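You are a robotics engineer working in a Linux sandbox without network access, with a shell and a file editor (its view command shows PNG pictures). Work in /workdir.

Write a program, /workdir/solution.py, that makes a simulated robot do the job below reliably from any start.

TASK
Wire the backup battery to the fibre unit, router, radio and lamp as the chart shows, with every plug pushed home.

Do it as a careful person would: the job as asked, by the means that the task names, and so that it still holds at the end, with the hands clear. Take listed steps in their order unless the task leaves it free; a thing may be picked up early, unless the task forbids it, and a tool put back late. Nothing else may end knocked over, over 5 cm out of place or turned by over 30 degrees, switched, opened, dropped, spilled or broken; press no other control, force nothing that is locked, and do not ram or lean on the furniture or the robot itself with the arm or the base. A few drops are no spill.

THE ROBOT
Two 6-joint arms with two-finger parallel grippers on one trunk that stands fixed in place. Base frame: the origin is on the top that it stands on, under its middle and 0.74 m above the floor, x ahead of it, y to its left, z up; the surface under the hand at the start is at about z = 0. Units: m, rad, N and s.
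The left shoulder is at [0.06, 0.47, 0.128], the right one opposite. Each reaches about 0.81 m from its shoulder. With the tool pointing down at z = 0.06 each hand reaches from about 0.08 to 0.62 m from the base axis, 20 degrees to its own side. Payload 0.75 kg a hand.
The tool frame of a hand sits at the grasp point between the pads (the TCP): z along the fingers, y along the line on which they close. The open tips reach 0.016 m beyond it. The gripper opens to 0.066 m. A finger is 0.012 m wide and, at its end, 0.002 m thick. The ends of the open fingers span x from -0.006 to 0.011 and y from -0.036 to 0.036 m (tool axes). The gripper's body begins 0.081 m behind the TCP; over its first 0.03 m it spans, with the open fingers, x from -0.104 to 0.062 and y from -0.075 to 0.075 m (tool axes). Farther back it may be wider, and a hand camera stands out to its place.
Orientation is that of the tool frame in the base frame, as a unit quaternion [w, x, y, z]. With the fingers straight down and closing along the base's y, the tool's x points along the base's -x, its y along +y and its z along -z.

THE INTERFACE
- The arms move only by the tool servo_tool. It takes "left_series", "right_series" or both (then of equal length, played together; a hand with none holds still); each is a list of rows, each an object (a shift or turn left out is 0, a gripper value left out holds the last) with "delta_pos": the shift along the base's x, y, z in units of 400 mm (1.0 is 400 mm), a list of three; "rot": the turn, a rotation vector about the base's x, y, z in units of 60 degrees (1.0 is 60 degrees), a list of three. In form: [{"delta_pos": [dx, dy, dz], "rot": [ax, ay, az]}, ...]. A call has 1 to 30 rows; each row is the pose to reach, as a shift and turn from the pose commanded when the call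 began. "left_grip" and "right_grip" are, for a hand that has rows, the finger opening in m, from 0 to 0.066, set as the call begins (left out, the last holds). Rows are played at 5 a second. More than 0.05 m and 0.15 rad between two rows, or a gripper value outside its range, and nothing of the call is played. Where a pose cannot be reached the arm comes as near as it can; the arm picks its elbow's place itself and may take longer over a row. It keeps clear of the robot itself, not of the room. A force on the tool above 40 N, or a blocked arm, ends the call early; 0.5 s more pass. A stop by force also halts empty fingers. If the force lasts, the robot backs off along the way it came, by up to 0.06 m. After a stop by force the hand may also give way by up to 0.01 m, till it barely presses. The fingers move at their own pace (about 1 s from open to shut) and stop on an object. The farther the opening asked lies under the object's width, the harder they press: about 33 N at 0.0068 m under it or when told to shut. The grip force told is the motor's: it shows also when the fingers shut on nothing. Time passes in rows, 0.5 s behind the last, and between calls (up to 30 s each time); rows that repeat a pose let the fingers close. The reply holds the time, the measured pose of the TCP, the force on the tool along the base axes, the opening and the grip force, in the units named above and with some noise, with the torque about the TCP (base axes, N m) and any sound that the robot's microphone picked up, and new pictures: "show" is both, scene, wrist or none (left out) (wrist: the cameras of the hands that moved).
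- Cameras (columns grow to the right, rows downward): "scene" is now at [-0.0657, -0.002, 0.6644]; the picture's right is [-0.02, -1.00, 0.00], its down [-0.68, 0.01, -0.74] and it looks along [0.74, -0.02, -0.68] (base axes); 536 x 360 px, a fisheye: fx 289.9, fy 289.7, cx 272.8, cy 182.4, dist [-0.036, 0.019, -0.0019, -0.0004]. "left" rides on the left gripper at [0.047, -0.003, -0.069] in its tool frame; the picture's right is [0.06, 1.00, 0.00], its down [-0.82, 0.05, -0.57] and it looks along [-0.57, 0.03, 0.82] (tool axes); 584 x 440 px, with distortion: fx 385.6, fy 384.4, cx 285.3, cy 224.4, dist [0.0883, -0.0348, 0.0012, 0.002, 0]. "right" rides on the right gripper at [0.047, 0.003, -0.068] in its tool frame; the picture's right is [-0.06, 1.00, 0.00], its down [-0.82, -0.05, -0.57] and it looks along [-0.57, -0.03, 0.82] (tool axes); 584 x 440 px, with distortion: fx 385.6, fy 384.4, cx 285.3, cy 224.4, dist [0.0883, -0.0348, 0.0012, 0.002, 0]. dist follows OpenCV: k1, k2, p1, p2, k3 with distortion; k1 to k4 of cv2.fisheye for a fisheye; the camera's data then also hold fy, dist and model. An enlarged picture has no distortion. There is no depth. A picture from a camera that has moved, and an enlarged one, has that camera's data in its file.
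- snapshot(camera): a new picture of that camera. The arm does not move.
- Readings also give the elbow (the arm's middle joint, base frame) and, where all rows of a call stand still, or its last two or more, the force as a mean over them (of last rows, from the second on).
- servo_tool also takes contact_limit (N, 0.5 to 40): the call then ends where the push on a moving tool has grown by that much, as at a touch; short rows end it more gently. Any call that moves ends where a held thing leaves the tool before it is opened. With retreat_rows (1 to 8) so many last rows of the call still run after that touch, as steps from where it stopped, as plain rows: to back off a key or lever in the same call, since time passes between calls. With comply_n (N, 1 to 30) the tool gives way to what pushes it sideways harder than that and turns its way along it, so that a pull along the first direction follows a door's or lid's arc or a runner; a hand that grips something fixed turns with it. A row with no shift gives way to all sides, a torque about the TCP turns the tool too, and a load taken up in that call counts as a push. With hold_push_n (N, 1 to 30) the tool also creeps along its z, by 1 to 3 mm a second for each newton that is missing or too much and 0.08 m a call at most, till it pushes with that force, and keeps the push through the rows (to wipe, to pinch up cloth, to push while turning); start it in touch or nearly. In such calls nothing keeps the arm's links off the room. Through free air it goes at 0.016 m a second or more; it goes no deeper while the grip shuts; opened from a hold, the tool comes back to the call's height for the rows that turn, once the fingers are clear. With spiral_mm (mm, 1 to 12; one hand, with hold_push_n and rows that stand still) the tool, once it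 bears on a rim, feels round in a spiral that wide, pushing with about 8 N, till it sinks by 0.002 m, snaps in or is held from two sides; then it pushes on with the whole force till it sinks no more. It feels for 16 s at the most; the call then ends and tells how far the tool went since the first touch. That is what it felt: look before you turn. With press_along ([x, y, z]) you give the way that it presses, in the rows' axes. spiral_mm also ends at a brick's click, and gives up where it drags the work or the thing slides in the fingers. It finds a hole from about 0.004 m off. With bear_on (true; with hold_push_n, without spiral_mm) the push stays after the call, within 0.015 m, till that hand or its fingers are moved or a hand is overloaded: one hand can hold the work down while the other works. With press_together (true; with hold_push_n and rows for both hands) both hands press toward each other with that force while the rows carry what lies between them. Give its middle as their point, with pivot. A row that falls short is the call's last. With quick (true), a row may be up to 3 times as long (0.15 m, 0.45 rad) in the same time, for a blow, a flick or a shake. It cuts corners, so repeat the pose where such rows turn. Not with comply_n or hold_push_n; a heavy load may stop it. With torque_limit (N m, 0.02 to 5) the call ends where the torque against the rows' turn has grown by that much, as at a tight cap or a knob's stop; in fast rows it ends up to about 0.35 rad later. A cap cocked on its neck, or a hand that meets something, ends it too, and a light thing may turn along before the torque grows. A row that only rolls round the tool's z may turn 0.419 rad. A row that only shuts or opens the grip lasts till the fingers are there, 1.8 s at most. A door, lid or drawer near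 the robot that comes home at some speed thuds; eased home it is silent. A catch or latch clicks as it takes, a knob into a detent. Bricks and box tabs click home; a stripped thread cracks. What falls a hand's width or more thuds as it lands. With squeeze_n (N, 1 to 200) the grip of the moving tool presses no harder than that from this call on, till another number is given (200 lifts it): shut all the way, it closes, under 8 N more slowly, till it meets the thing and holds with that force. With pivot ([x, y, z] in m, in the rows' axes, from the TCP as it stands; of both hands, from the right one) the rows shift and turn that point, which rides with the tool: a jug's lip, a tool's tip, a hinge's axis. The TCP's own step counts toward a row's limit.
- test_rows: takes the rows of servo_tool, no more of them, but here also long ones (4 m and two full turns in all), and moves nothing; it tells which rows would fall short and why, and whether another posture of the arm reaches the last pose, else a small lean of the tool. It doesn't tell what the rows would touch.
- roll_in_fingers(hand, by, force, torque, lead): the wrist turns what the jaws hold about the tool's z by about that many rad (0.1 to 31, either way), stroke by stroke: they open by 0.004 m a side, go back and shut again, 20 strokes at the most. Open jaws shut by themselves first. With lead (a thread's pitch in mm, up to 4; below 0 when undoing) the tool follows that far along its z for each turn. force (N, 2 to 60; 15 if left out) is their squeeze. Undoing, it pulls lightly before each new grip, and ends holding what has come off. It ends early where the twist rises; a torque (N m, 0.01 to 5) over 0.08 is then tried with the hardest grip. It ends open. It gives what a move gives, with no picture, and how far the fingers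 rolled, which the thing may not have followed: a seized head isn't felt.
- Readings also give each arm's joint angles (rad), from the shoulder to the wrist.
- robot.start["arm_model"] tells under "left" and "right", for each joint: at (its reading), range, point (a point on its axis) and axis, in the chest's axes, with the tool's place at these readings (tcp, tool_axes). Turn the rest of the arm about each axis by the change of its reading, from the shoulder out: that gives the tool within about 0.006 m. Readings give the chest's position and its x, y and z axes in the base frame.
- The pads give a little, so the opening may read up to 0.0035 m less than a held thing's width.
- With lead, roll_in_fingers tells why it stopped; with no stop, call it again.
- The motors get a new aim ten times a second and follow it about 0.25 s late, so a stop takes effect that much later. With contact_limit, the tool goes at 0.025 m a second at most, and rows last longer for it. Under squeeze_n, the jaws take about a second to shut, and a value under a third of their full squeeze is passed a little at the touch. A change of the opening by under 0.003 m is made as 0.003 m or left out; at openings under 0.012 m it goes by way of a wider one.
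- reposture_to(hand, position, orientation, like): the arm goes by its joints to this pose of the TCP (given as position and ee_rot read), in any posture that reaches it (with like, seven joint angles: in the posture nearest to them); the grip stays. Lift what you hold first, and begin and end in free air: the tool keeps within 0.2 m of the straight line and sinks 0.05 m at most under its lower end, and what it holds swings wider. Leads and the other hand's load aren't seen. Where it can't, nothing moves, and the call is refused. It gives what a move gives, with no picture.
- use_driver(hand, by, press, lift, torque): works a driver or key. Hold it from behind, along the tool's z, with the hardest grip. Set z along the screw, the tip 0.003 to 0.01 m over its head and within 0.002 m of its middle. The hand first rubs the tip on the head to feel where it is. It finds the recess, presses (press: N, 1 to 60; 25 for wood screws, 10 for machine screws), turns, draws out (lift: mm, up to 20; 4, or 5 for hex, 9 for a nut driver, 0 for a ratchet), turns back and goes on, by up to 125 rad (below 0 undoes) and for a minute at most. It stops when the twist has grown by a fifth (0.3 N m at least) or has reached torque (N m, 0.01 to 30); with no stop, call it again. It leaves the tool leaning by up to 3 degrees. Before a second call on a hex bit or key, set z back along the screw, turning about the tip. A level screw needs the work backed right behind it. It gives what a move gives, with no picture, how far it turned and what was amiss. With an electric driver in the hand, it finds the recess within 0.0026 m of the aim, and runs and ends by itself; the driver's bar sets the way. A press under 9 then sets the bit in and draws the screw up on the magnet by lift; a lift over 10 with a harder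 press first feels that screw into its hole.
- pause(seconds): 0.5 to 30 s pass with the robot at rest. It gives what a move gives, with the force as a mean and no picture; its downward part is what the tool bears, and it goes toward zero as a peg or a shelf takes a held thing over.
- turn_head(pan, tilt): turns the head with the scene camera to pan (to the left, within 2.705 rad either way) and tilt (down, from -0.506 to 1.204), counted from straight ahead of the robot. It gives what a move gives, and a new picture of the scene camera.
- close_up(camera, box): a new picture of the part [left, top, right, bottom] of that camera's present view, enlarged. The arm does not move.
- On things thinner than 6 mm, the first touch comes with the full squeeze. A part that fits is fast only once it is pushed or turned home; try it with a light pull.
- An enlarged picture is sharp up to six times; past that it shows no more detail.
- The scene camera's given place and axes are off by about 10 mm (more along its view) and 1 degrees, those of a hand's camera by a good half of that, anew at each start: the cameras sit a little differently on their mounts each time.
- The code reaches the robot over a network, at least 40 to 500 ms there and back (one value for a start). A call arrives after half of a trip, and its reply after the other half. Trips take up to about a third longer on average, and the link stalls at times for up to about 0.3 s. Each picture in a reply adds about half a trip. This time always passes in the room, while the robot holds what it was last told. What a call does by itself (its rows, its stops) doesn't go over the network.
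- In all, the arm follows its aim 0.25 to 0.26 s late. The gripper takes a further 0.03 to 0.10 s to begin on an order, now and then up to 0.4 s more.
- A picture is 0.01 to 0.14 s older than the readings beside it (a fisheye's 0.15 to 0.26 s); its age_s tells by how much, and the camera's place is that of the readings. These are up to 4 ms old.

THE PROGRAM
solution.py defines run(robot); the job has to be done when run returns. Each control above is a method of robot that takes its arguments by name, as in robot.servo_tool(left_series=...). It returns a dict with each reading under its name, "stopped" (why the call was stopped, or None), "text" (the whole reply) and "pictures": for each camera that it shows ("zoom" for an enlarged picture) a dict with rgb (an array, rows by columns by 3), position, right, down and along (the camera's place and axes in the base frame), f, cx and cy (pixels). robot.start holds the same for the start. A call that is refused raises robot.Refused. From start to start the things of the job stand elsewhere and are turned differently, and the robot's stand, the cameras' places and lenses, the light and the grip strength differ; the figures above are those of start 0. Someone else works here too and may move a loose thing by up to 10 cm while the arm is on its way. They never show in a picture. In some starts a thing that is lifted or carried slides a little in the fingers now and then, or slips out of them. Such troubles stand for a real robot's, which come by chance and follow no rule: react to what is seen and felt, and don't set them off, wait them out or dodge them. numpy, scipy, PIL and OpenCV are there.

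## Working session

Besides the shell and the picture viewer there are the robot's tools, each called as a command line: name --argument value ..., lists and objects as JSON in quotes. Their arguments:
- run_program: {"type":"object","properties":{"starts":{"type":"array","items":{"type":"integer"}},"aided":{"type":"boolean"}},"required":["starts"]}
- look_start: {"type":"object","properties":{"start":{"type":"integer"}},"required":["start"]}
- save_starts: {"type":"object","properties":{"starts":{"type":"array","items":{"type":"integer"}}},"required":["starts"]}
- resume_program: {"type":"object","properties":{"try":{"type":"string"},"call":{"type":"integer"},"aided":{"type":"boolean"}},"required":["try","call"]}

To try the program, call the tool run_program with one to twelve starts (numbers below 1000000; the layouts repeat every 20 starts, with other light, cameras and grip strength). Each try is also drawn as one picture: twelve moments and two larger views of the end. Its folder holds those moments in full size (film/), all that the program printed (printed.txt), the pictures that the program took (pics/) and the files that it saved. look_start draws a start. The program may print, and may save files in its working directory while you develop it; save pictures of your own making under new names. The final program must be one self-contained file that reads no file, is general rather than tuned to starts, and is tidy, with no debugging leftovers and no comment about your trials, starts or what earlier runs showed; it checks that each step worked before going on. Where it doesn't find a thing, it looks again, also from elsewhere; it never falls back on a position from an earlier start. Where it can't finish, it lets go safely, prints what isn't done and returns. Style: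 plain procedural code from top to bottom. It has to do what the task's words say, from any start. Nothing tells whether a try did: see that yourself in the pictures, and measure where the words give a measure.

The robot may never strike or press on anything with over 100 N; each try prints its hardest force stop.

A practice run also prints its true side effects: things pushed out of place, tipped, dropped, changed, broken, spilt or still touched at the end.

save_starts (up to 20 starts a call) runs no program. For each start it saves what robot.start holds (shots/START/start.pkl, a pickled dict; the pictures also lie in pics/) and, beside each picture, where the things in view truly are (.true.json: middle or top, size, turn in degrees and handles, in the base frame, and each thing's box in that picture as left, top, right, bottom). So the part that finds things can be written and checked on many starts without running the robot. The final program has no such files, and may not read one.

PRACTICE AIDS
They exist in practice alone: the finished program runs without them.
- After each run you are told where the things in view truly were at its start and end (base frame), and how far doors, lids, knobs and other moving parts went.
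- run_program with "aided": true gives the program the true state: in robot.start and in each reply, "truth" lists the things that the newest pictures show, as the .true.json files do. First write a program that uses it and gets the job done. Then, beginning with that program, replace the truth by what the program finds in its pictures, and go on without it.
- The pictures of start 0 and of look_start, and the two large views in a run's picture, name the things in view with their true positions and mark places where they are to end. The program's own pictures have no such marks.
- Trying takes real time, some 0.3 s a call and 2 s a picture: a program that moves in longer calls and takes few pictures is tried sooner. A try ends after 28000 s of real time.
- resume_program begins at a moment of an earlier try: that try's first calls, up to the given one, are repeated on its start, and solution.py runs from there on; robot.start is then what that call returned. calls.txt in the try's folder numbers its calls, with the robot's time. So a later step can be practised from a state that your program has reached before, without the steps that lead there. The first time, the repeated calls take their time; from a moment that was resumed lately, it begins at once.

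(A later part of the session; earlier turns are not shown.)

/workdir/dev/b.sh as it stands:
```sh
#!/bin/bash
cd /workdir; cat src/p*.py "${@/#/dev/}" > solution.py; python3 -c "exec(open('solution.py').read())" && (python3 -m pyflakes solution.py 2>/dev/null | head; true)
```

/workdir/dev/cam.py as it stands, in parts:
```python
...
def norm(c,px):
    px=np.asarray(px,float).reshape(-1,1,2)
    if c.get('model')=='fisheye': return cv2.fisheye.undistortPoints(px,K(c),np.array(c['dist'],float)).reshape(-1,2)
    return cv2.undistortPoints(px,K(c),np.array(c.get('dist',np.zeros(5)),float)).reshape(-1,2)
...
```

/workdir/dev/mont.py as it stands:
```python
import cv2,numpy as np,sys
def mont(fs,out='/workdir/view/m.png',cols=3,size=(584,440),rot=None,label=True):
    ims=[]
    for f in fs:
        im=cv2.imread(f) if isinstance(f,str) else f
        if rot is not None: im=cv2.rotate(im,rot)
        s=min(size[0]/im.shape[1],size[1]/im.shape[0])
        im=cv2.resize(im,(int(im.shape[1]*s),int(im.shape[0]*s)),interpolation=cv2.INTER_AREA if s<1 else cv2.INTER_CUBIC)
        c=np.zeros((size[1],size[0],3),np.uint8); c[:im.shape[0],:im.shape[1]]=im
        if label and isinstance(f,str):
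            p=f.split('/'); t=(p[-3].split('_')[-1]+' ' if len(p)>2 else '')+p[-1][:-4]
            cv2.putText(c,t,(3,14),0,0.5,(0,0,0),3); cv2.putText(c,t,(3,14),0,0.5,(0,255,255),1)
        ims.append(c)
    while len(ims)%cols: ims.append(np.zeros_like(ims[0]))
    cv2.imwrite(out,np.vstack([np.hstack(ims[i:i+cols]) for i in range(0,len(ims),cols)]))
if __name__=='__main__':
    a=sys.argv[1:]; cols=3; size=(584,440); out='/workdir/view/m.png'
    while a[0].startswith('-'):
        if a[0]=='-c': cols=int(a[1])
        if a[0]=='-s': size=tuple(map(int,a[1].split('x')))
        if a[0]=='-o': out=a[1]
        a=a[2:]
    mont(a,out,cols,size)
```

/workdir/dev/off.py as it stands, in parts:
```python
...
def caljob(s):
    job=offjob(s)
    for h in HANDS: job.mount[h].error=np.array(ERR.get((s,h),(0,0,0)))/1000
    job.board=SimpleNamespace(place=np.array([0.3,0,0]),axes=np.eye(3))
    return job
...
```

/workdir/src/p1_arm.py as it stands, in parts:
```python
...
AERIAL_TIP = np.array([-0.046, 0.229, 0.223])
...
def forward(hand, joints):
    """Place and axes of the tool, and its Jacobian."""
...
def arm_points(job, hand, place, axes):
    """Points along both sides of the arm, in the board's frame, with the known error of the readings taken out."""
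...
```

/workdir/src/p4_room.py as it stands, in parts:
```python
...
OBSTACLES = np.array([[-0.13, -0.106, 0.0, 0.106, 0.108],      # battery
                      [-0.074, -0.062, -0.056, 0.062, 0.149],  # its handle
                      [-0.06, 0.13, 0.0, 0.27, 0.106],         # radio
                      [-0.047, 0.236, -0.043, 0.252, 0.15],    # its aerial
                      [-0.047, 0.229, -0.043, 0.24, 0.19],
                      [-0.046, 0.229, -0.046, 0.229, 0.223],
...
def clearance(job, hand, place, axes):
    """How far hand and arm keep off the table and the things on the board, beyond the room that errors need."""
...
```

```bash
cd /workdir && cat src/p8_push.py dev/trace.py dev/pv.py dev/off.py
```

```text
# ---------------------------------------------------------------- pushing a plug into its socket

# How far a socket may be from where it is thought to be: seen whole, and seen half hidden by the plug.
CLEAR_SPREAD = [0.003] * 3 + [0.03] * 3
HIDDEN_SPREAD = [0.00001, 0.002, 0.002] + [0.0002] * 3
HOME_GAP = 0.0007


def sight(job, hand, plug, socket, reach, spread):
    """Look at the socket past a plug, given in the tool's frame; gives the socket as seen, and how the plug stands to it."""
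    view = close_up(job, hand, placed(box([0.0], *[(-0.011 - reach, 0.011 + reach)] * 2), socket.place, socket.axes))
    if view is None:
        raise Setback('the socket of the %s is out of view' % socket.name)
    pose = placed(plug.place, *view.tool), view.tool[1] @ plug.axes
    covers = ([placed(corners, *view.tool) for corners in fingers(opening(job, hand))]
              + [placed(corners, *pose) for corners in (plug_body(plug.kind), plug_tip(plug.kind))])
    parts, inwards, ray = socket_parts(socket.kind), socket.axes[:, 0], unit(socket.place - view.place)
    if spread is CLEAR_SPREAD:
        fit = fit_socket(view, socket, reach, covers)
    else:
        _, place = slide_shape(view, parts, socket.place, socket.axes, reach, 40, covers=covers)
        place = place - ray * ((place - socket.place) @ inwards) / (ray @ inwards)
        fit = fit_shape(view, parts, place, socket.axes, spread, 10, covers)
    seen = SimpleNamespace(**{**vars(socket), **vars(fit)})
    seen.ray = ray @ seen.axes
    seen.miss = (placed([BODY / 2 + KINDS[plug.kind].length, 0, 0], *pose) - seen.place) @ seen.axes
    # Once the tip is in the hole, the upper rim of the body tells how far it has yet to go.
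    half = KINDS[plug.kind].body[1] / 2
    rim = (placed([BODY / 2, 0, half], *pose) - seen.place) @ seen.axes
    seen.gap = (rim[2] - half) * seen.ray[0] / seen.ray[2] - rim[0]
    trace(' sight', seen.share, 'miss', seen.miss * 1000, 'gap', seen.gap * 1000, np.degrees(turn_vector(seen.axes.T @ pose[1])), 'at', seen.place * 1000, np.degrees(turn_vector(seen.axes @ INWARDS)), 'F', job.reading[hand + '_contact_force'])
    if seen.share < 0.35:
        raise Setback('the socket of the %s is not in sight' % socket.name)
    return seen


def pose_before(job, hand, held, socket, gap):
    """The tool pose that puts the held plug's tip at a gap from the socket, leant about the tip if the arm needs it."""
    place, axes = tool_for(*plug_before(socket, gap), held)
    tip = placed(held.tip, place, axes)
    for _ in range(2):
        axes = lean_to_reach(job, hand, tip - axes @ held.tip, axes)
    return tip - axes @ held.tip, axes


def tip_from(job, hand, held, socket):
    """Where the readings put the held plug's tip, in the socket's axes."""
    return (placed(held.tip, *tool_pose(job, hand)) - socket.place) @ socket.axes


def press(job, hand, held, socket, push, aside=(0.0, 0.0)):
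    """Aim the joints so that the tip, on the socket's axis, bears in and aside with these forces; gives whether it may."""
    place, axes = tool_for(*plug_before(socket, -tip_from(job, hand, held, socket)[0] - 0.0001 * min(push, 10)), held)
    joints = inverse(hand, place, axes)
    jacobian, force = forward(hand, joints)[2], socket.axes @ np.r_[push, aside]
    job.way[hand] = joint_ways(jacobian, socket.axes @ (np.r_[0, aside] if np.any(aside) else X))
    torques = jacobian.T @ np.r_[force, np.cross(axes @ held.tip, force)]
    aim = joints + SAG + job.trim[hand] + FRICTION * job.way[hand] + torques / STIFFNESS
    try:
        play(job, hand, list(np.linspace(job.aim[hand], aim, 5)[1:]) + [aim])
    except Setback:
        if 'left the tool' in job.reading['stopped']:
            raise
        trace('press stopped', push, job.reading['stopped'][:70])
        return False
    return True


def check_hold(job, hand, held, socket):
    """Look at the held plug again, and make sure that it can be pushed home as it is held."""
    held, length = held_now(job, hand, held), KINDS[held.kind].length
    place, axes = tool_for(*plug_before(socket, -length), held)
    deep_enough = held.place[2] < (0.018 if held.kind == 'round' else 0.0195)
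    if not deep_enough or held.tip[0] > -length - 0.006 or not feasible(job, hand, place, axes, -0.01):
        raise Setback('the %s plug sits badly in the fingers' % held.colour)
    return held


def approach(job, hand, held, socket, deeper):
    """Bring the tip up to the hole in short steps, looking after each; gives the plug as held and the socket as seen."""
    behind, _, above = (job.mount[hand].place - held.tip) @ held.axes
    clear = np.clip(-0.014 * behind / above, 0.018, 0.045)
    travel(job, hand, *pose_before(job, hand, held, socket, clear + 0.012), heights=CARRY_HEIGHTS, pace=0.02)
    held, seen = held_now(job, hand, held), socket
    for gap, reach in ((clear + 0.006, 0.012), (clear, 0.005)):
        nudge(job, hand, *pose_before(job, hand, held, seen, gap), pace=0.002, gain=0.8)
        seen = sight(job, hand, held, seen, reach, CLEAR_SPREAD)
    socket.place, socket.axes = seen.place, seen.axes
    held = check_hold(job, hand, held, seen)
    seen.place = seen.place + seen.axes @ seen.ray * deeper / seen.ray[0]
    for gap, gain in ((0.7 * clear, 0.6), (0.011, 0.5), (0.007, 0.35), (0.003, 0.3)):
        nudge(job, hand, *pose_before(job, hand, held, seen, gap), pace=0.001 if gap < 0.012 else 0.002, gain=gain)
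        seen = sight(job, hand, held, seen, 0.004, HIDDEN_SPREAD)
    move(job, hand, pose_before(job, hand, held, seen, -0.0025), pace=0.001)
    return held, seen


def drive_in(job, hand, held, seen):
    """Work the tip off the rim, then push harder and harder; gives the socket as seen at the end."""
    now, length = held, KINDS[held.kind].length
    push, slide, was_home, allowed = 5.0, 0.01, False, True
    while True:
        now = held_now(job, hand, now)
        seen = sight(job, hand, now, seen, 0.003, HIDDEN_SPREAD)
        seen.inside = min(seen.miss[0], length - seen.gap) > 0.28 * length
        centred = abs(seen.miss[1]) < 0.0005 and abs(seen.miss[2]) < 0.0007
        slid = (held.place - now.place) @ held.axes[:, 0]
        trace('drive', push, slide, seen.inside, 'slid', slid * 1000)
        trace_state(job, held=held, seen=seen)
        if (was_home and seen.gap < HOME_GAP) or slid > 0.003 or push >= 23 or not allowed:
            return seen
        if not seen.inside and (push >= 11 or slide > 5 or np.linalg.norm(seen.miss[1:]) > 0.0028):
            return seen
        was_home = seen.inside and seen.gap < HOME_GAP
        if seen.inside or centred:
            push += 3
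            allowed = press(job, hand, held, seen, push)
        else:
            allowed = press(job, hand, held, seen, 5.0, -slide * unit(seen.miss[1:]))
            slide += 1.5


def insert(job, grip, held, socket):
    """Put the held plug into its socket, push it as far as the grip allows, and let go."""
    hand, deeper = grip.hand, 0.0
    held.axes = held.axes @ turn(X * np.radians(grip.lean))
    socket.axes, socket.hand = job.tilt[hand] @ job.board.axes @ INWARDS, hand
    for _ in range(4):
        held, seen = approach(job, hand, held, socket, deeper)
        job.holding, socket.filled = 'plugged', True
        seen = drive_in(job, hand, held, seen)
        press(job, hand, held, seen, 0.0)
        if seen.inside:
            return let_go(job, hand)
        # The tip stood on the plate, which shows how far off the plate truly is.
        deeper += np.clip(seen.miss[0] - 0.0008, -0.001, 0.001)
        job.holding, socket.filled = 'loose', False
        move(job, hand, pose_before(job, hand, held, seen, 0.015), pace=0.003)
    raise Setback('the %s plug does not find the hole of the %s' % (held.colour, socket.name))


def inspect(job, socket):
    """Look at a socket with the empty hand; gives it as seen, with the plug that sits in it, or None if none does."""
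    hand, kind, colour = socket.hand, socket.kind, socket.colour
    grip = stances(job, socket, COLLAR_GRIP, LEANS, [hand])[0]
    place, axes = push_pose(job, socket, grip, -KINDS[kind].length, COLLAR_GRIP)
    travel(job, hand, place - axes[:, 2] * 0.025, axes, grip=0.036, heights=CARRY_HEIGHTS)
    home, axes = plug_before(socket, 0.002 - KINDS[kind].length)
    view = close_up(job, hand, placed(box(*[(-0.026, 0.026)] * 2, [0.0]), home, axes))
    covers = [placed(corners, *view.tool) for corners in fingers(opening(job, hand))]
    plug = SimpleNamespace(share=0.0)
    for cocked in (0 * Y, -0.15 * Y, 0.15 * Z, -0.15 * Z, 0.15 * Y):
        _, place = slide_shape(view, [(plug_body(kind), MIX[colour])], home, axes @ turn(cocked), 0.011, 40,
                               np.linspace(-0.008, 0.008, 5), covers)
        fit = fit_plug(view, colour, kind, place, axes @ turn(cocked), [0.004] * 3 + [0.03, 0.07, 0.07], covers)
        plug = max(plug, fit, key=lambda candidate: candidate.share)
        if plug.share > 0.85:
            break
    plug.axes = rolled_like(plug.axes, axes)
    tip = (placed([BODY / 2 + KINDS[kind].length, 0, 0], plug.place, plug.axes) - socket.place) @ axes
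    trace('inspect', socket.name, vars(grip), plug.share, tip * 1000, np.degrees(turn_vector(axes.T @ plug.axes)))
    if plug.share < 0.5 or np.abs(tip[1:]).max() > 0.01 or not has_colour(view, plug):
        return None
    seen = sight(job, hand, in_tool(view, plug), socket, 0.007, HIDDEN_SPREAD)
    if abs(seen.miss[1]) > 0.002 or abs(seen.miss[2]) > 0.004:
        return None
    seen.place = seen.place + seen.axes @ seen.ray * seen.miss[2] / seen.ray[2]
    seen.plug, seen.grip = plug, grip
    return seen


def push_from_behind(job, seen):
    """Shut the fingers on the collar of a plug that is not yet home, and push on the back of its body."""
    hand, inwards = seen.hand, seen.axes[:, 0]
    collar = placed(COLLAR_GRIP * X, seen.plug.place, seen.plug.axes)
    straight = SimpleNamespace(**{**vars(seen.plug), 'place': collar - inwards * COLLAR_GRIP, 'axes': seen.axes})
    place, axes = grip_pose(straight, SimpleNamespace(**{**vars(seen.grip), 'roll': seen.grip.lean}), COLLAR_GRIP)
    place = place + axes[:, 2] * 0.001
    set_grip(job, hand, 0.03)
    move(job, hand, (place - inwards * 0.01 - axes[:, 2] * 0.015, axes), (place - inwards * 0.01, axes), pace=0.004)
    for short, gain in ((0.006, 0.7), (0.003, 0.5), (0.0, 0.3)):
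        nudge(job, hand, place - inwards * short, axes, pace=0.001, gain=gain)
    held = in_tool(SimpleNamespace(tool=tool_pose(job, hand)), straight)
    job.holding = 'plugged'
    set_grip(job, hand, 0.0)
    trace('behind', opening(job, hand), (tool_pose(job, hand)[0] - place) @ seen.axes * 1000)
    trace_state(job, held=held, seen=seen)
    if not 0.004 < opening(job, hand) < 0.0085:
        raise Setback('the fingers missed the collar of the %s plug' % held.colour)
    for push in (8, 12, 15, 18, 21, 24, 27):
        off = tip_from(job, hand, held, seen)[1:]
        trace(' behind', push, tip_from(job, hand, held, seen) * 1000, job.reading[hand + '_contact_force'])
        if np.linalg.norm(off) > 0.0015:
            press(job, hand, held, seen, 3.0, -0.5 * unit(off))
            trace('  aside', tip_from(job, hand, held, seen) * 1000, job.reading[hand + '_contact_force'])
        if not press(job, hand, held, seen, push):
            break
    trace(' behind end', tip_from(job, hand, held, seen) * 1000, job.reading[hand + '_contact_force'])
    press(job, hand, held, seen, 0.0)
    let_go(job, hand, 0.026)



import pickle as _pickle, copy as _copy
class _Proxy:
    def __init__(self,robot,first=0):
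        self._r=robot; self.start=robot.start; self.Refused=robot.Refused; self.n=first; self.t=robot.start.get('time_s',0); self.job=None; self.log=[]
    def __getattr__(self,k):
        f=getattr(self._r,k)
        def call(**kw):
            self.n+=1; r=f(**kw); self.t=r.get('time_s',self.t)
            return r
        return call
_P=[None]
def _fmt(a):
    if isinstance(a,(float,np.floating)): return '%.4g'%a if abs(a)>=0.1 else '%.3f'%a
    if isinstance(a,(np.ndarray,list,tuple)): return '['+' '.join(_fmt(b) for b in a)+']'
    return str(a)
def trace(*a):
    p=_P[0]
    with open('trace.txt','a') as f: f.write('%d %.0f '%(p.n,p.t)+' '.join(_fmt(b) for b in a)+'\n')
def trace_state(job,**kw):
    d={k:v for k,v in vars(job).items() if k not in('robot','reading','lens')}; d['reading']={k:v for k,v in job.reading.items() if k!='pictures'}
    d['lens']={h:SimpleNamespace(**{**vars(v),'rgb':np.zeros((440,584,0)),'smooth':None}) for h,v in job.lens.items()}
    _pickle.dump((d,kw),open('job_%d.pkl'%_P[0].n,'wb'))
def trace_servo(job,hand):
    r=job.reading
    with open('servo.txt','a') as f: f.write(' '.join('%.5f'%v for v in np.r_[_P[0].n,SIDE[hand],bool(r['stopped']),job.aim[hand],joints_now(job,hand),r[hand+'_contact_force'],r[hand+'_moment'],job.way[hand],job.trim[hand]])+'\n')
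_new_job=new_job
def new_job(robot):
    _P[0]=_Proxy(robot); return _new_job(_P[0])
def load(robot,run,n):
    import glob
    d,kw=_pickle.load(open(glob.glob('/workdir/runs/%s*/job_%d.pkl'%(run,n))[0],'rb')); _P[0]=_Proxy(robot,n)
    return SimpleNamespace(**d,robot=_P[0]),SimpleNamespace(**kw)
# pv.py RUN [-c n] [-s WxH] t0:t1 ... | t ...   -> montage of the program's pictures by robot time
import sys,glob,os,cv2,numpy as np
sys.path.insert(0,'/workdir/dev')
from mont import mont
def listing(run):
    d=glob.glob('/workdir/runs/%s*'%run)[0]
    fs=sorted([f for f in glob.glob(d+'/pics/*.png') if not os.path.basename(f).startswith('000_')],key=lambda f:int(os.path.basename(f).split('_')[0]))
    calls=[l.split() for l in open(d+'/calls.txt') if l.split()[-1] in('snapshot','close_up')]
    return [(float(c[1]),int(c[0]),f) for c,f in zip(calls[-len(fs):],fs)]
if __name__=='__main__':
    a=sys.argv[1:]; L=listing(a[0]); a=a[1:]; cols=4; size=(438,330)
    while a[0].startswith('-'):
        if a[0]=='-c': cols=int(a[1])
        if a[0]=='-s': size=tuple(map(int,a[1].split('x')))
        a=a[2:]
    sel=[]
    for x in a:
        if ':' in x:
            p=[float(v) for v in x.split(':')]; sel+=[l for l in L if p[0]<=l[0]<=p[1]][::int(p[2]) if len(p)>2 else 1]
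        else: sel.append(min(L,key=lambda l:abs(l[0]-float(x))))
    ims=[]
    for t,c,f in sel:
        im=cv2.resize(cv2.imread(f),size,interpolation=cv2.INTER_AREA); s='%.1f c%d %s'%(t,c,os.path.basename(f)[:-4])
        cv2.putText(im,s,(3,14),0,0.5,(0,0,0),3); cv2.putText(im,s,(3,14),0,0.5,(0,255,255),1); ims.append(im)
    if os.path.exists('/workdir/view/m.png'): os.remove('/workdir/view/m.png')
    mont(ims,cols=cols,size=size)
import glob,json,pickle,sys,numpy as np,cv2
exec(''.join(open(f).read() for f in sorted(glob.glob('/workdir/src/p*.py'))))
np.set_printoptions(precision=3,suppress=True,linewidth=200)
sys.path.insert(0,'/workdir/dev')
from mont import mont
def pic(f):
    d=json.load(open(f[:-4]+'.json')); d['rgb']=cv2.imread(f)[:,:,::-1].copy(); return d
def offjob(s):
    class R: start=pickle.load(open(f'/workdir/shots/{s%20}/start.pkl','rb'))
    return new_job(R)
def pics(run):
    hand=None
    for f in sorted(glob.glob(f'/workdir/runs/{run}/pics/*.png')):
        k=f.split('_')[-1][:-4]
        if k in('left','right'): hand=k
        if k!='scene' and '000_' not in f: yield f,hand,k
def show(ims,cols,size=(584,440)): mont([i[:,:,::-1].copy() for i in ims],cols=cols,size=size)
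def draw(im,view,parts,place,axes,col=(0,255,0),covers=(),k=1):
    pts=outline(view,parts,place,axes,4.0,covers)[0]
    for u in project(view,pts): cv2.circle(im,tuple((np.round(((u+0.5)*k-0.5)*16)).astype(int)),12,col,-1,cv2.LINE_AA,4)
    return im
ERR={(0,'left'):(-1,-2.1,-6.5),(0,'right'):(4.7,2.8,-6.7),(1,'left'):(-6.9,-2.5,6),(2,'left'):(2.4,-1.8,-6.7),(2,'right'):(-0.6,0.6,-2.3),(3,'left'):(4,-2.9,-8.6),(3,'right'):(11.2,3,-14.2),(4,'left'):(5.1,-.9,-5.8),(5,'left'):(-9.8,3,6.1),(6,'left'):(-.8,7.2,-.4),(6,'right'):(-.8,.4,-.4),(7,'left'):(-7.4,2.3,5.6),(7,'right'):(-3.1,-6.9,-2.2),(8,'left'):(-2.2,1.1,-4.2),(9,'left'):(2.4,-.3,-7.1),(9,'right'):(-4.8,4.1,5.9)}
def caljob(s):
    job=offjob(s)
    for h in HANDS: job.mount[h].error=np.array(ERR.get((s,h),(0,0,0)))/1000
    job.board=SimpleNamespace(place=np.array([0.3,0,0]),axes=np.eye(3))
    return job
PAL=np.array([[0,0,255],[255,255,0],[255,100,0],[255,255,255],[0,0,0]],np.uint8)
def trace(*a): print(*a)
def trace_state(*a,**k): pass
def trace_servo(*a,**k): pass
from pv import listing
def at(run,t): return pic(min(listing(run),key=lambda l:abs(l[0]-t))[2])

_camera_of=camera_of; _tool_pose=tool_pose
def camera_of(job,hand,picture):
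    global tool_pose
    l,_,r=np.linalg.svd(np.c_[picture['right'], picture['down'], picture['along']]); ta=l@r@job.mount[hand].axes.T
    tool_pose=lambda j,h:(np.array(picture['position'])-ta@job.mount[hand].place,ta)
    v=_camera_of(job,hand,picture); tool_pose=_tool_pose
    return v
```

```bash
cd /workdir && dev/b.sh trace.py && wc -l solution.py
```

```text
1384 solution.py
```

run_program --starts '[0,1,2]'

```text
start 0: the program ran to its end; ended at 88 s after 38 calls; force stops 0; side effects: none; picture: runs/031_start0/film.png
truly, at the start (base frame, m): yellow lead middle [0.447, -0.094, 0.003]; yellow round plug middle [0.478, 0.149, 0.006], turned 7.0 degrees; yellow round plug middle [0.386, -0.333, 0.006], turned 170.0 degrees; blue lead middle [0.4, -0.004, 0.004]; blue round plug middle [0.407, 0.242, 0.006], turned 3.0 degrees; blue round plug middle [0.424, -0.248, 0.006], turned -162.0 degrees; white lead middle [0.516, -0.017, 0.003]; white flat plug middle [0.485, -0.26, 0.005], turned 173.0 degrees; white small flat plug middle [0.548, 0.226, 0.005], turned -7.0 degrees; orange lead middle [0.457, 0.096, 0.003]; orange flat plug middle [0.377, -0.128, 0.005], turned 148.0 degrees
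truly, at the end (base frame, m): yellow lead middle [0.447, -0.094, 0.003]; yellow round plug middle [0.478, 0.149, 0.006], turned 7.0 degrees; yellow round plug middle [0.386, -0.333, 0.006], turned 170.0 degrees; blue lead middle [0.4, -0.004, 0.004]; blue round plug middle [0.407, 0.242, 0.006], turned 3.0 degrees; blue round plug middle [0.424, -0.248, 0.006], turned -162.0 degrees; white lead middle [0.516, -0.017, 0.003]; white flat plug middle [0.485, -0.26, 0.005], turned 173.0 degrees; white small flat plug middle [0.548, 0.226, 0.005], turned -7.0 degrees; orange lead middle [0.457, 0.096, 0.003]; orange flat plug middle [0.377, -0.128, 0.005], turned 148.0 degrees
Setback: the left arm stopped: stopped in row 7 (left hand): the arm was blocked (forearm on something outside); the commanded pose is now the measured one
Setback: the left arm stopped: stopped in row 7 (left hand): the arm was blocked (forearm on something outside); the commanded pose is now the measured one
Not done: the plugs of 9 V, 12 V, USB A, USB B, router, fibre unit, radio, lamp

start 1: the program ran to its end; ended at 4639 s after 2550 calls; force stops 6, the hardest at 40 N; side effects: none; picture: runs/031_start1/film.png
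truly, at the start (base frame, m): yellow lead middle [0.362, 0.115, 0.003]; yellow round plug middle [0.373, 0.361, 0.006], turned -2.0 degrees; yellow round plug middle [0.352, -0.13, 0.006], turned 178.0 degrees; blue lead middle [0.425, 0.135, 0.003]; blue round plug middle [0.458, 0.378, 0.006], turned -8.0 degrees; blue round plug middle [0.391, -0.109, 0.006], turned 172.0 degrees; white lead middle [0.482, 0.179, 0.003]; white flat plug middle [0.423, -0.055, 0.005], turned 164.0 degrees; white small flat plug middle [0.516, 0.419, 0.005], turned -9.0 degrees; orange lead middle [0.442, -0.065, 0.004]; orange flat plug middle [0.477, -0.303, 0.005], turned -179.0 degrees; orange round plug middle [0.367, 0.168, 0.006], turned 20.0 degrees
truly, at the end (base frame, m): yellow lead middle [0.44, -0.174, 0.019]; yellow round plug middle [0.33, -0.045, 0.042], turned 89.0 degrees; yellow round plug middle [0.329, -0.32, 0.042], turned 90.0 degrees; blue lead middle [0.44, -0.125, 0.021]; blue round plug middle [0.33, 0.004, 0.043], turned 89.0 degrees; blue round plug middle [0.329, -0.175, 0.042], turned 89.0 degrees; white lead middle [0.437, 0.236, 0.01]; white flat plug middle [0.415, 0.16, 0.009], turned -96.0 degrees; white small flat plug middle [0.532, 0.145, 0.009], turned -175.0 degrees; orange lead middle [0.384, 0.238, 0.026]; orange round plug middle [0.33, 0.375, 0.042], turned -90.0 degrees
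Setback: the blue plug cannot be taken this way
Setback: the white plug cannot be taken this way
Setback: the white plug is not between the fingers
Setback: the white plug cannot be taken this way
Setback: the fingers missed the collar of the yellow plug
Setback: no loose white plug is in sight
Setback: no loose white plug is in sight
Setback: no loose white plug is in sight
Setback: no loose white plug is in sight
Setback: no loose white plug is in sight
Setback: no loose white plug is in sight
Setback: the white plug cannot be taken this way
Setback: the white plug cannot be taken this way
Setback: no loose white plug is in sight
Setback: no loose white plug is in sight
Setback: no loose white plug is in sight
Setback: no loose white plug is in sight
Setback: no loose white plug is in sight
Setback: no loose white plug is in sight
Setback: no loose white plug is in sight
Setback: no loose white plug is in sight
Setback: no loose white plug is in sight
Setback: no loose white plug is in sight
Setback: no loose white plug is in sight
Setback: no loose white plug is in sight
Setback: no loose white plug is in sight
Setback: no loose white plug is in sight
Setback: no loose white plug is in sight
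Setback: no loose white plug is in sight
Setback: no loose white plug is in sight
Setback: no loose white plug is in sight
Setback: no loose white plug is in sight
Setback: no loose white plug is in sight
Setback: no loose white plug is in sight
Setback: no loose white plug is in sight
Setback: no loose white plug is in sight
Setback: no loose white plug is in sight
Setback: no loose white plug is in sight
Setback: no loose white plug is in sight
Setback: no loose white plug is in sight
Setback: no loose white plug is in sight
Setback: no loose white plug is in sight
Setback: no loose white plug is in sight
Setback: no loose white plug is in sight
Setback: no loose white plug is in sight
Setback: no loose white plug is in sight
Setback: no loose white plug is in sight
Not done: the plugs of USB A, radio

start 2: the program ran to its end; ended at 170 s after 74 calls; force stops 0; side effects: none; picture: runs/031_start2/film.png
truly, at the start (base frame, m): yellow lead middle [0.389, -0.006, 0.003]; yellow round plug middle [0.445, 0.232, 0.006], turned -14.0 degrees; yellow round plug middle [0.351, -0.249, 0.006], turned 171.0 degrees; blue lead middle [0.4, 0.02, 0.004]; blue round plug middle [0.385, -0.208, 0.006], turned 152.0 degrees; white lead middle [0.56, -0.055, 0.003]; white flat plug middle [0.547, -0.301, 0.005], turned 177.0 degrees; white small flat plug middle [0.573, 0.189, 0.005], turned -3.0 degrees; orange lead middle [0.471, -0.139, 0.003]; orange flat plug middle [0.496, -0.379, 0.005], turned 180.0 degrees
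truly, at the end (base frame, m): yellow lead middle [0.389, -0.006, 0.003]; blue lead middle [0.4, 0.02, 0.004]; blue round plug middle [0.356, 0.257, 0.006], turned 7.0 degrees; blue round plug middle [0.385, -0.208, 0.006], turned 152.0 degrees; white lead middle [0.56, -0.055, 0.003]; white flat plug middle [0.547, -0.301, 0.005], turned 177.0 degrees; white small flat plug middle [0.573, 0.189, 0.005], turned -3.0 degrees; orange lead middle [0.471, -0.139, 0.003]; orange flat plug middle [0.496, -0.379, 0.005], turned 180.0 degrees; orange round plug middle [0.478, 0.097, 0.006], turned -14.0 degrees
Setback: the battery is not in sight
Setback: the battery is not in sight
Not done: the plugs of 9 V, 12 V, USB A, USB B, router, fibre unit, radio, lamp
```

```bash
cd /workdir && cat runs/031_start0/trace.txt; echo; cat runs/031_start2/trace.txt; echo; tail -5 runs/031_start0/calls.txt
```

```text
15 36 board 0.5332 [0.325 -0.023 0.041] 0.9912 [0.3223 -0.025 0.038]
16 39 SETBACK the left arm stopped: stopped in row 7 (left hand): the arm was blocked (forearm on something outside); the commanded pose is now the measured one
31 74 board 0.507 [0.325 -0.023 0.041] 0.9885 [0.3223 -0.025 0.038]
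32 77 SETBACK the left arm stopped: stopped in row 7 (left hand): the arm was blocked (forearm on something outside); the commanded pose is now the measured one

15 35 board 0.2746 [0.31 -0.075 0.059] 0.9868 [0.3146 -0.069 0.066]
21 49 board 0.2019 [0.315 -0.076 0.036] 0.9904 [0.3146 -0.078 0.042]
27 63 board 0.083 [0.38 0.022 0.030] 0.4657 [0.3768 0.020 0.021]
33 76 board 0.132 [0.315 -0.129 0.036] 0.5434 [0.3195 -0.1284 0.039]
33 76 SETBACK the battery is not in sight
50 116 board 0.2563 [0.315 -0.070 0.064] 0.9866 [0.3151 -0.068 0.066]
56 131 board 0.1851 [0.315 -0.076 0.036] 0.9915 [0.3148 -0.078 0.042]
62 144 board 0.091 [0.38 0.022 0.029] 0.5006 [0.3772 0.021 0.021]
68 158 board 0.1562 [0.32 -0.078 0.047] 0.6555 [0.3187 -0.078 0.045]
68 158 SETBACK the battery is not in sight

34 80.4 s servo_tool
35 84.8 s servo_tool
36 85.7 s reposture_to
37 87.4 s servo_tool
38 88.2 s reposture_to
```

View /workdir/runs/031_start0/film.png

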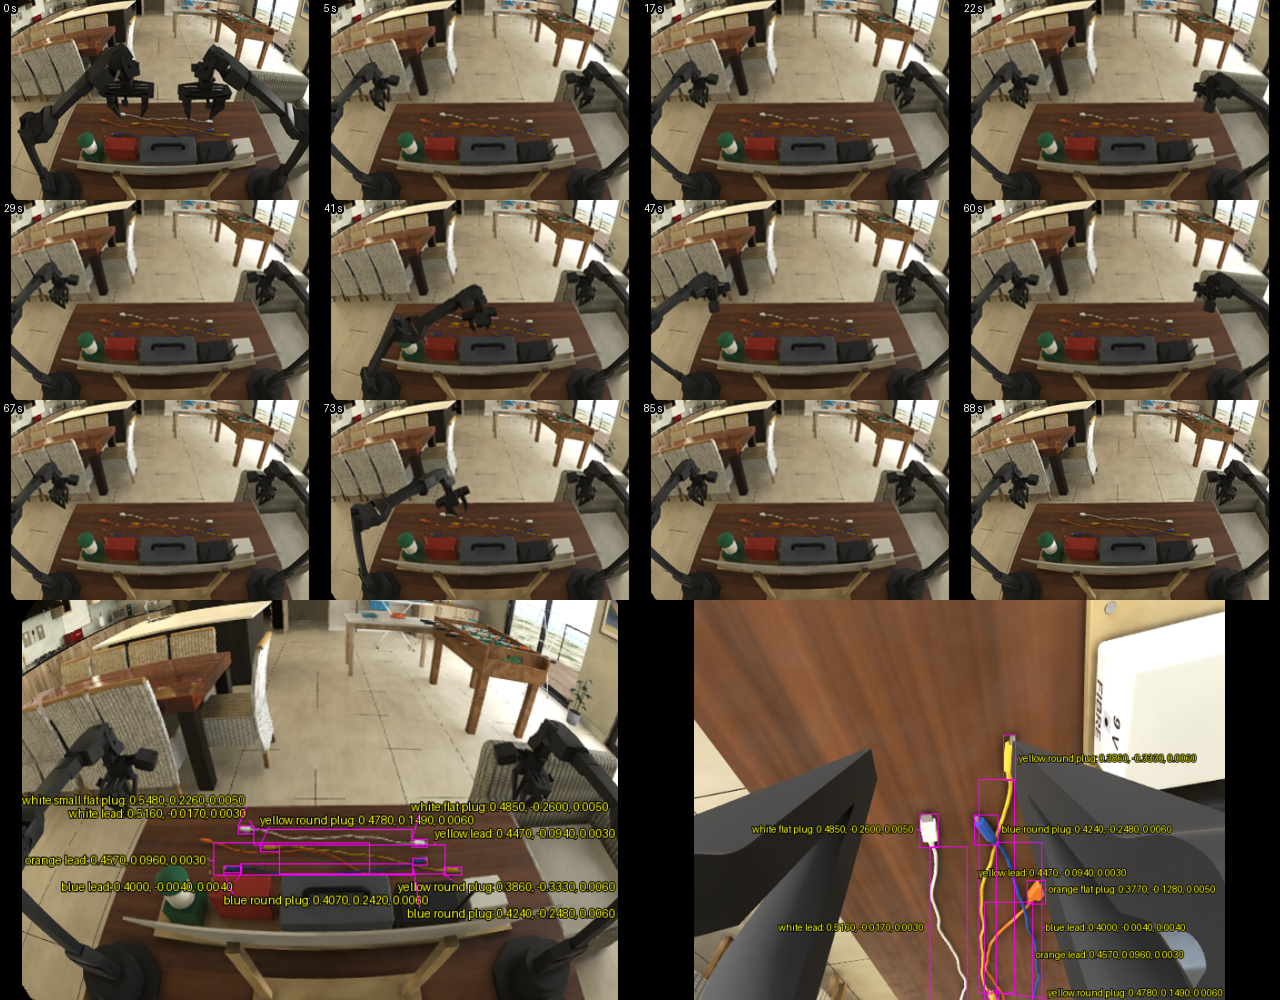

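```bash
cd /workdir && cat > dev/t21.py <<'E'
exec(open('/workdir/dev/off.py').read())
S=np.loadtxt('/workdir/runs/031_start0/servo.txt')
job=caljob(0); job.board.place=np.array([0.3223,-0.025,0])
for r in S:
    if r[2]:
        aim,q=r[3:9],r[9:15]
        p,a,_=forward('left',q); pa,aa,_=forward('left',aim)
        pts=arm_points(job,'left',p,a)
        print(r[0],'q',q,'aim',aim,'p',p,'pa',pa,'F',r[15:18])
        d=np.linalg.norm(pts-AERIAL_TIP,axis=1); print(' aerial',d.min(),pts[d.argmin()],d.argmin(),'clear',clearance(job,'left',p,a), 'z',a[:,2])
        beyond = np.maximum(pts[:, None] - OBSTACLES[:, 2:], 0)
        beyond[..., :2] = np.maximum(beyond[..., :2], OBSTACLES[:, :2] - pts[:, None, :2])
        print(np.linalg.norm(beyond,axis=2).min(0))
E
python3 dev/t21.py; grep -n socket runs/031_start1/trace.txt | head -20; grep -n socket runs/024*/trace.txt | head -20; ls shots/0; cat shots/0/pics/*scene*.true.json | head -50
```

```text
16.0 q [ 0.898  0.925  0.608  0.19   1.65  -2.049] aim [ 0.906  0.953  0.549  0.186  1.677 -2.042] p [0.384 0.003 0.077] pa [ 0.383 -0.002  0.078] F [  8.7 -11.4   3.2]
 aerial 0.04072830826765864 [-0.052  0.231  0.263] 58 clear 0.009728308267658643 z [-0.174 -0.084 -0.981]
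[0.116 0.141 0.151 0.113 0.073 0.041 0.073 0.141 0.242 0.116 0.104 0.095 0.088 0.085 0.087 0.093 0.098 0.104 0.109 0.114 0.119 0.125 0.13 ]
32.0 q [ 0.897  0.925  0.611  0.195  1.651 -2.054] aim [ 0.906  0.953  0.548  0.186  1.678 -2.042] p [0.383 0.003 0.076] pa [ 0.383 -0.002  0.078] F [  9.5 -11.1   2.9]
 aerial 0.0405079266207814 [-0.052  0.231  0.263] 58 clear 0.009507926620781398 z [-0.18  -0.085 -0.98 ]
[0.115 0.141 0.15  0.113 0.073 0.041 0.073 0.141 0.242 0.116 0.104 0.095 0.088 0.085 0.087 0.093 0.099 0.104 0.109 0.114 0.12  0.125 0.131]
3:17 39 socket USB A 0.9953 [0.3161 0.056 0.044] [-0.9007 -0.9917 -2.059]
5:19 41 socket USB B 0.9948 [0.3161 0.106 0.044] [-0.893 -1.18 -2.025]
7:21 44 socket radio 0.9927 [0.3164 0.2304 0.044] [-1.047 -1.269 -1.828]
9:23 47 socket lamp 0.9913 [0.3175 0.3754 0.045] [-1.201 -0.2534 -1.692]
11:25 50 socket 12 V 0.9935 [0.3168 0.007 0.045] [-0.79 -0.3062 -2.306]
13:29 60 socket 9 V 0.9952 [0.3208 -0.049 0.043] [-2.061 -0.1237 0.5637]
15:31 63 socket router 0.9866 [0.319 -0.1794 0.043] [-1.853 0.4831 0.62]
17:33 66 socket fibre unit 0.981 [0.316 -0.3238 0.044] [-1.705 0.1503 0.8288]
2:socket USB A 0.8743 [0.3189 0.0072 0.0385] [-2.984 -3.407 -0.3866]
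3:socket USB B 0.8317 [0.3157 0.0476 0.0381] [0.0524 -3.842 0.3094]
4:socket radio 0.8249 [0.3173 0.1742 0.0384] [0.3903 -3.976 0.1541]
5:socket lamp 0.838 [0.3189 0.3227 0.0394] [0.9108 -2.699 0.0980]
6:socket 12 V 0.9115 [0.3194 -0.0446 0.0395] [-2.853 -2.804 -0.2515]
7:socket 9 V 0.8806 [0.321 -0.0963 0.0407] [-3.043 -1.815 0.3035]
8:socket router 0.874 [0.3197 -0.2282 0.0417] [-3.08 -1.021 0.6428]
9:socket fibre unit 0.6369 [0.315 -0.3828 0.0227] [-3.215 10.35 0.3457]
526:SETBACK the socket of the fibre unit is not in sight
569:SETBACK the socket of the fibre unit is not in sight
648:SETBACK the socket of the fibre unit is not in sight
662:SETBACK the socket of the fibre unit is not in sight
pics
start.pkl
{"time_s": 0.0, "things": [{"name": "yellow lead", "centre": [0.447, -0.094, 0.003], "corners": [[0.481, 0.127, 0.006], [0.481, 0.127, 0.006], [0.39, -0.312, 0.006], [0.39, -0.312, 0.006]], "top_z": 0.006, "box": [231, 220, 380, 246]}, {"name": "yellow round plug", "centre": [0.478, 0.149, 0.006], "size": [0.012, 0.012, 0.048], "yaw": 7.0, "tilt": 90, "foot_top_z": [0.0, 0.013], "box": [214, 220, 231, 226]}, {"name": "yellow round plug", "centre": [0.386, -0.333, 0.006], "size": [0.012, 0.012, 0.048], "yaw": 170.0, "tilt": 90, "foot_top_z": [0.0, 0.013], "box": [379, 240, 395, 247]}, {"name": "blue lead", "centre": [0.4, -0.004, 0.004], "corners": [[0.418, -0.227, 0.006], [0.408, 0.22, 0.006], [0.408, 0.22, 0.006], [0.418, -0.227, 0.006]], "top_z": 0.008, "box": [196, 237, 351, 247]}, {"name": "blue round plug", "centre": [0.407, 0.242, 0.006], "size": [0.012, 0.012, 0.048], "yaw": 3.0, "tilt": 90, "foot_top_z": [-0.001, 0.013], "box": [181, 239, 197, 245]}, {"name": "blue round plug", "centre": [0.424, -0.248, 0.006], "size": [0.012, 0.012, 0.048], "yaw": -162.0,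 "tilt": 89, "foot_top_z": [-0.001, 0.014], "box": [351, 232, 364, 238]}, {"name": "white lead", "centre": [0.516, -0.017, 0.003], "corners": [[0.545, 0.206, 0.005], [0.545, 0.206, 0.005], [0.488, -0.239, 0.005], [0.488, -0.239, 0.005]], "top_z": 0.005, "box": [208, 206, 350, 220]}, {"name": "white flat plug", "centre": [0.485, -0.26, 0.005], "size": [0.017, 0.01, 0.047], "yaw": 173.0, "tilt": 90, "foot_top_z": [0.0, 0.011], "box": [350, 215, 364, 222]}, {"name": "white small flat plug", "centre": [0.548, 0.226, 0.005], "size": [0.017, 0.01, 0.044], "yaw": -7.0, "tilt": 90, "foot_top_z": [0.0, 0.011], "box": [197, 203, 208, 210]}, {"name": "orange lead", "centre": [0.457, 0.096, 0.003], "corners": [[0.493, 0.314, 0.006], [0.493, 0.314, 0.006], [0.388, -0.109, 0.005], [0.388, -0.109, 0.005]], "top_z": 0.006, "box": [172, 218, 312, 247]}, {"name": "orange flat plug", "centre": [0.377, -0.128, 0.005], "size": [0.017, 0.01, 0.047], "yaw": 148.0, "tilt": 90, "foot_top_z": [0.0, 0.011]}]}
```

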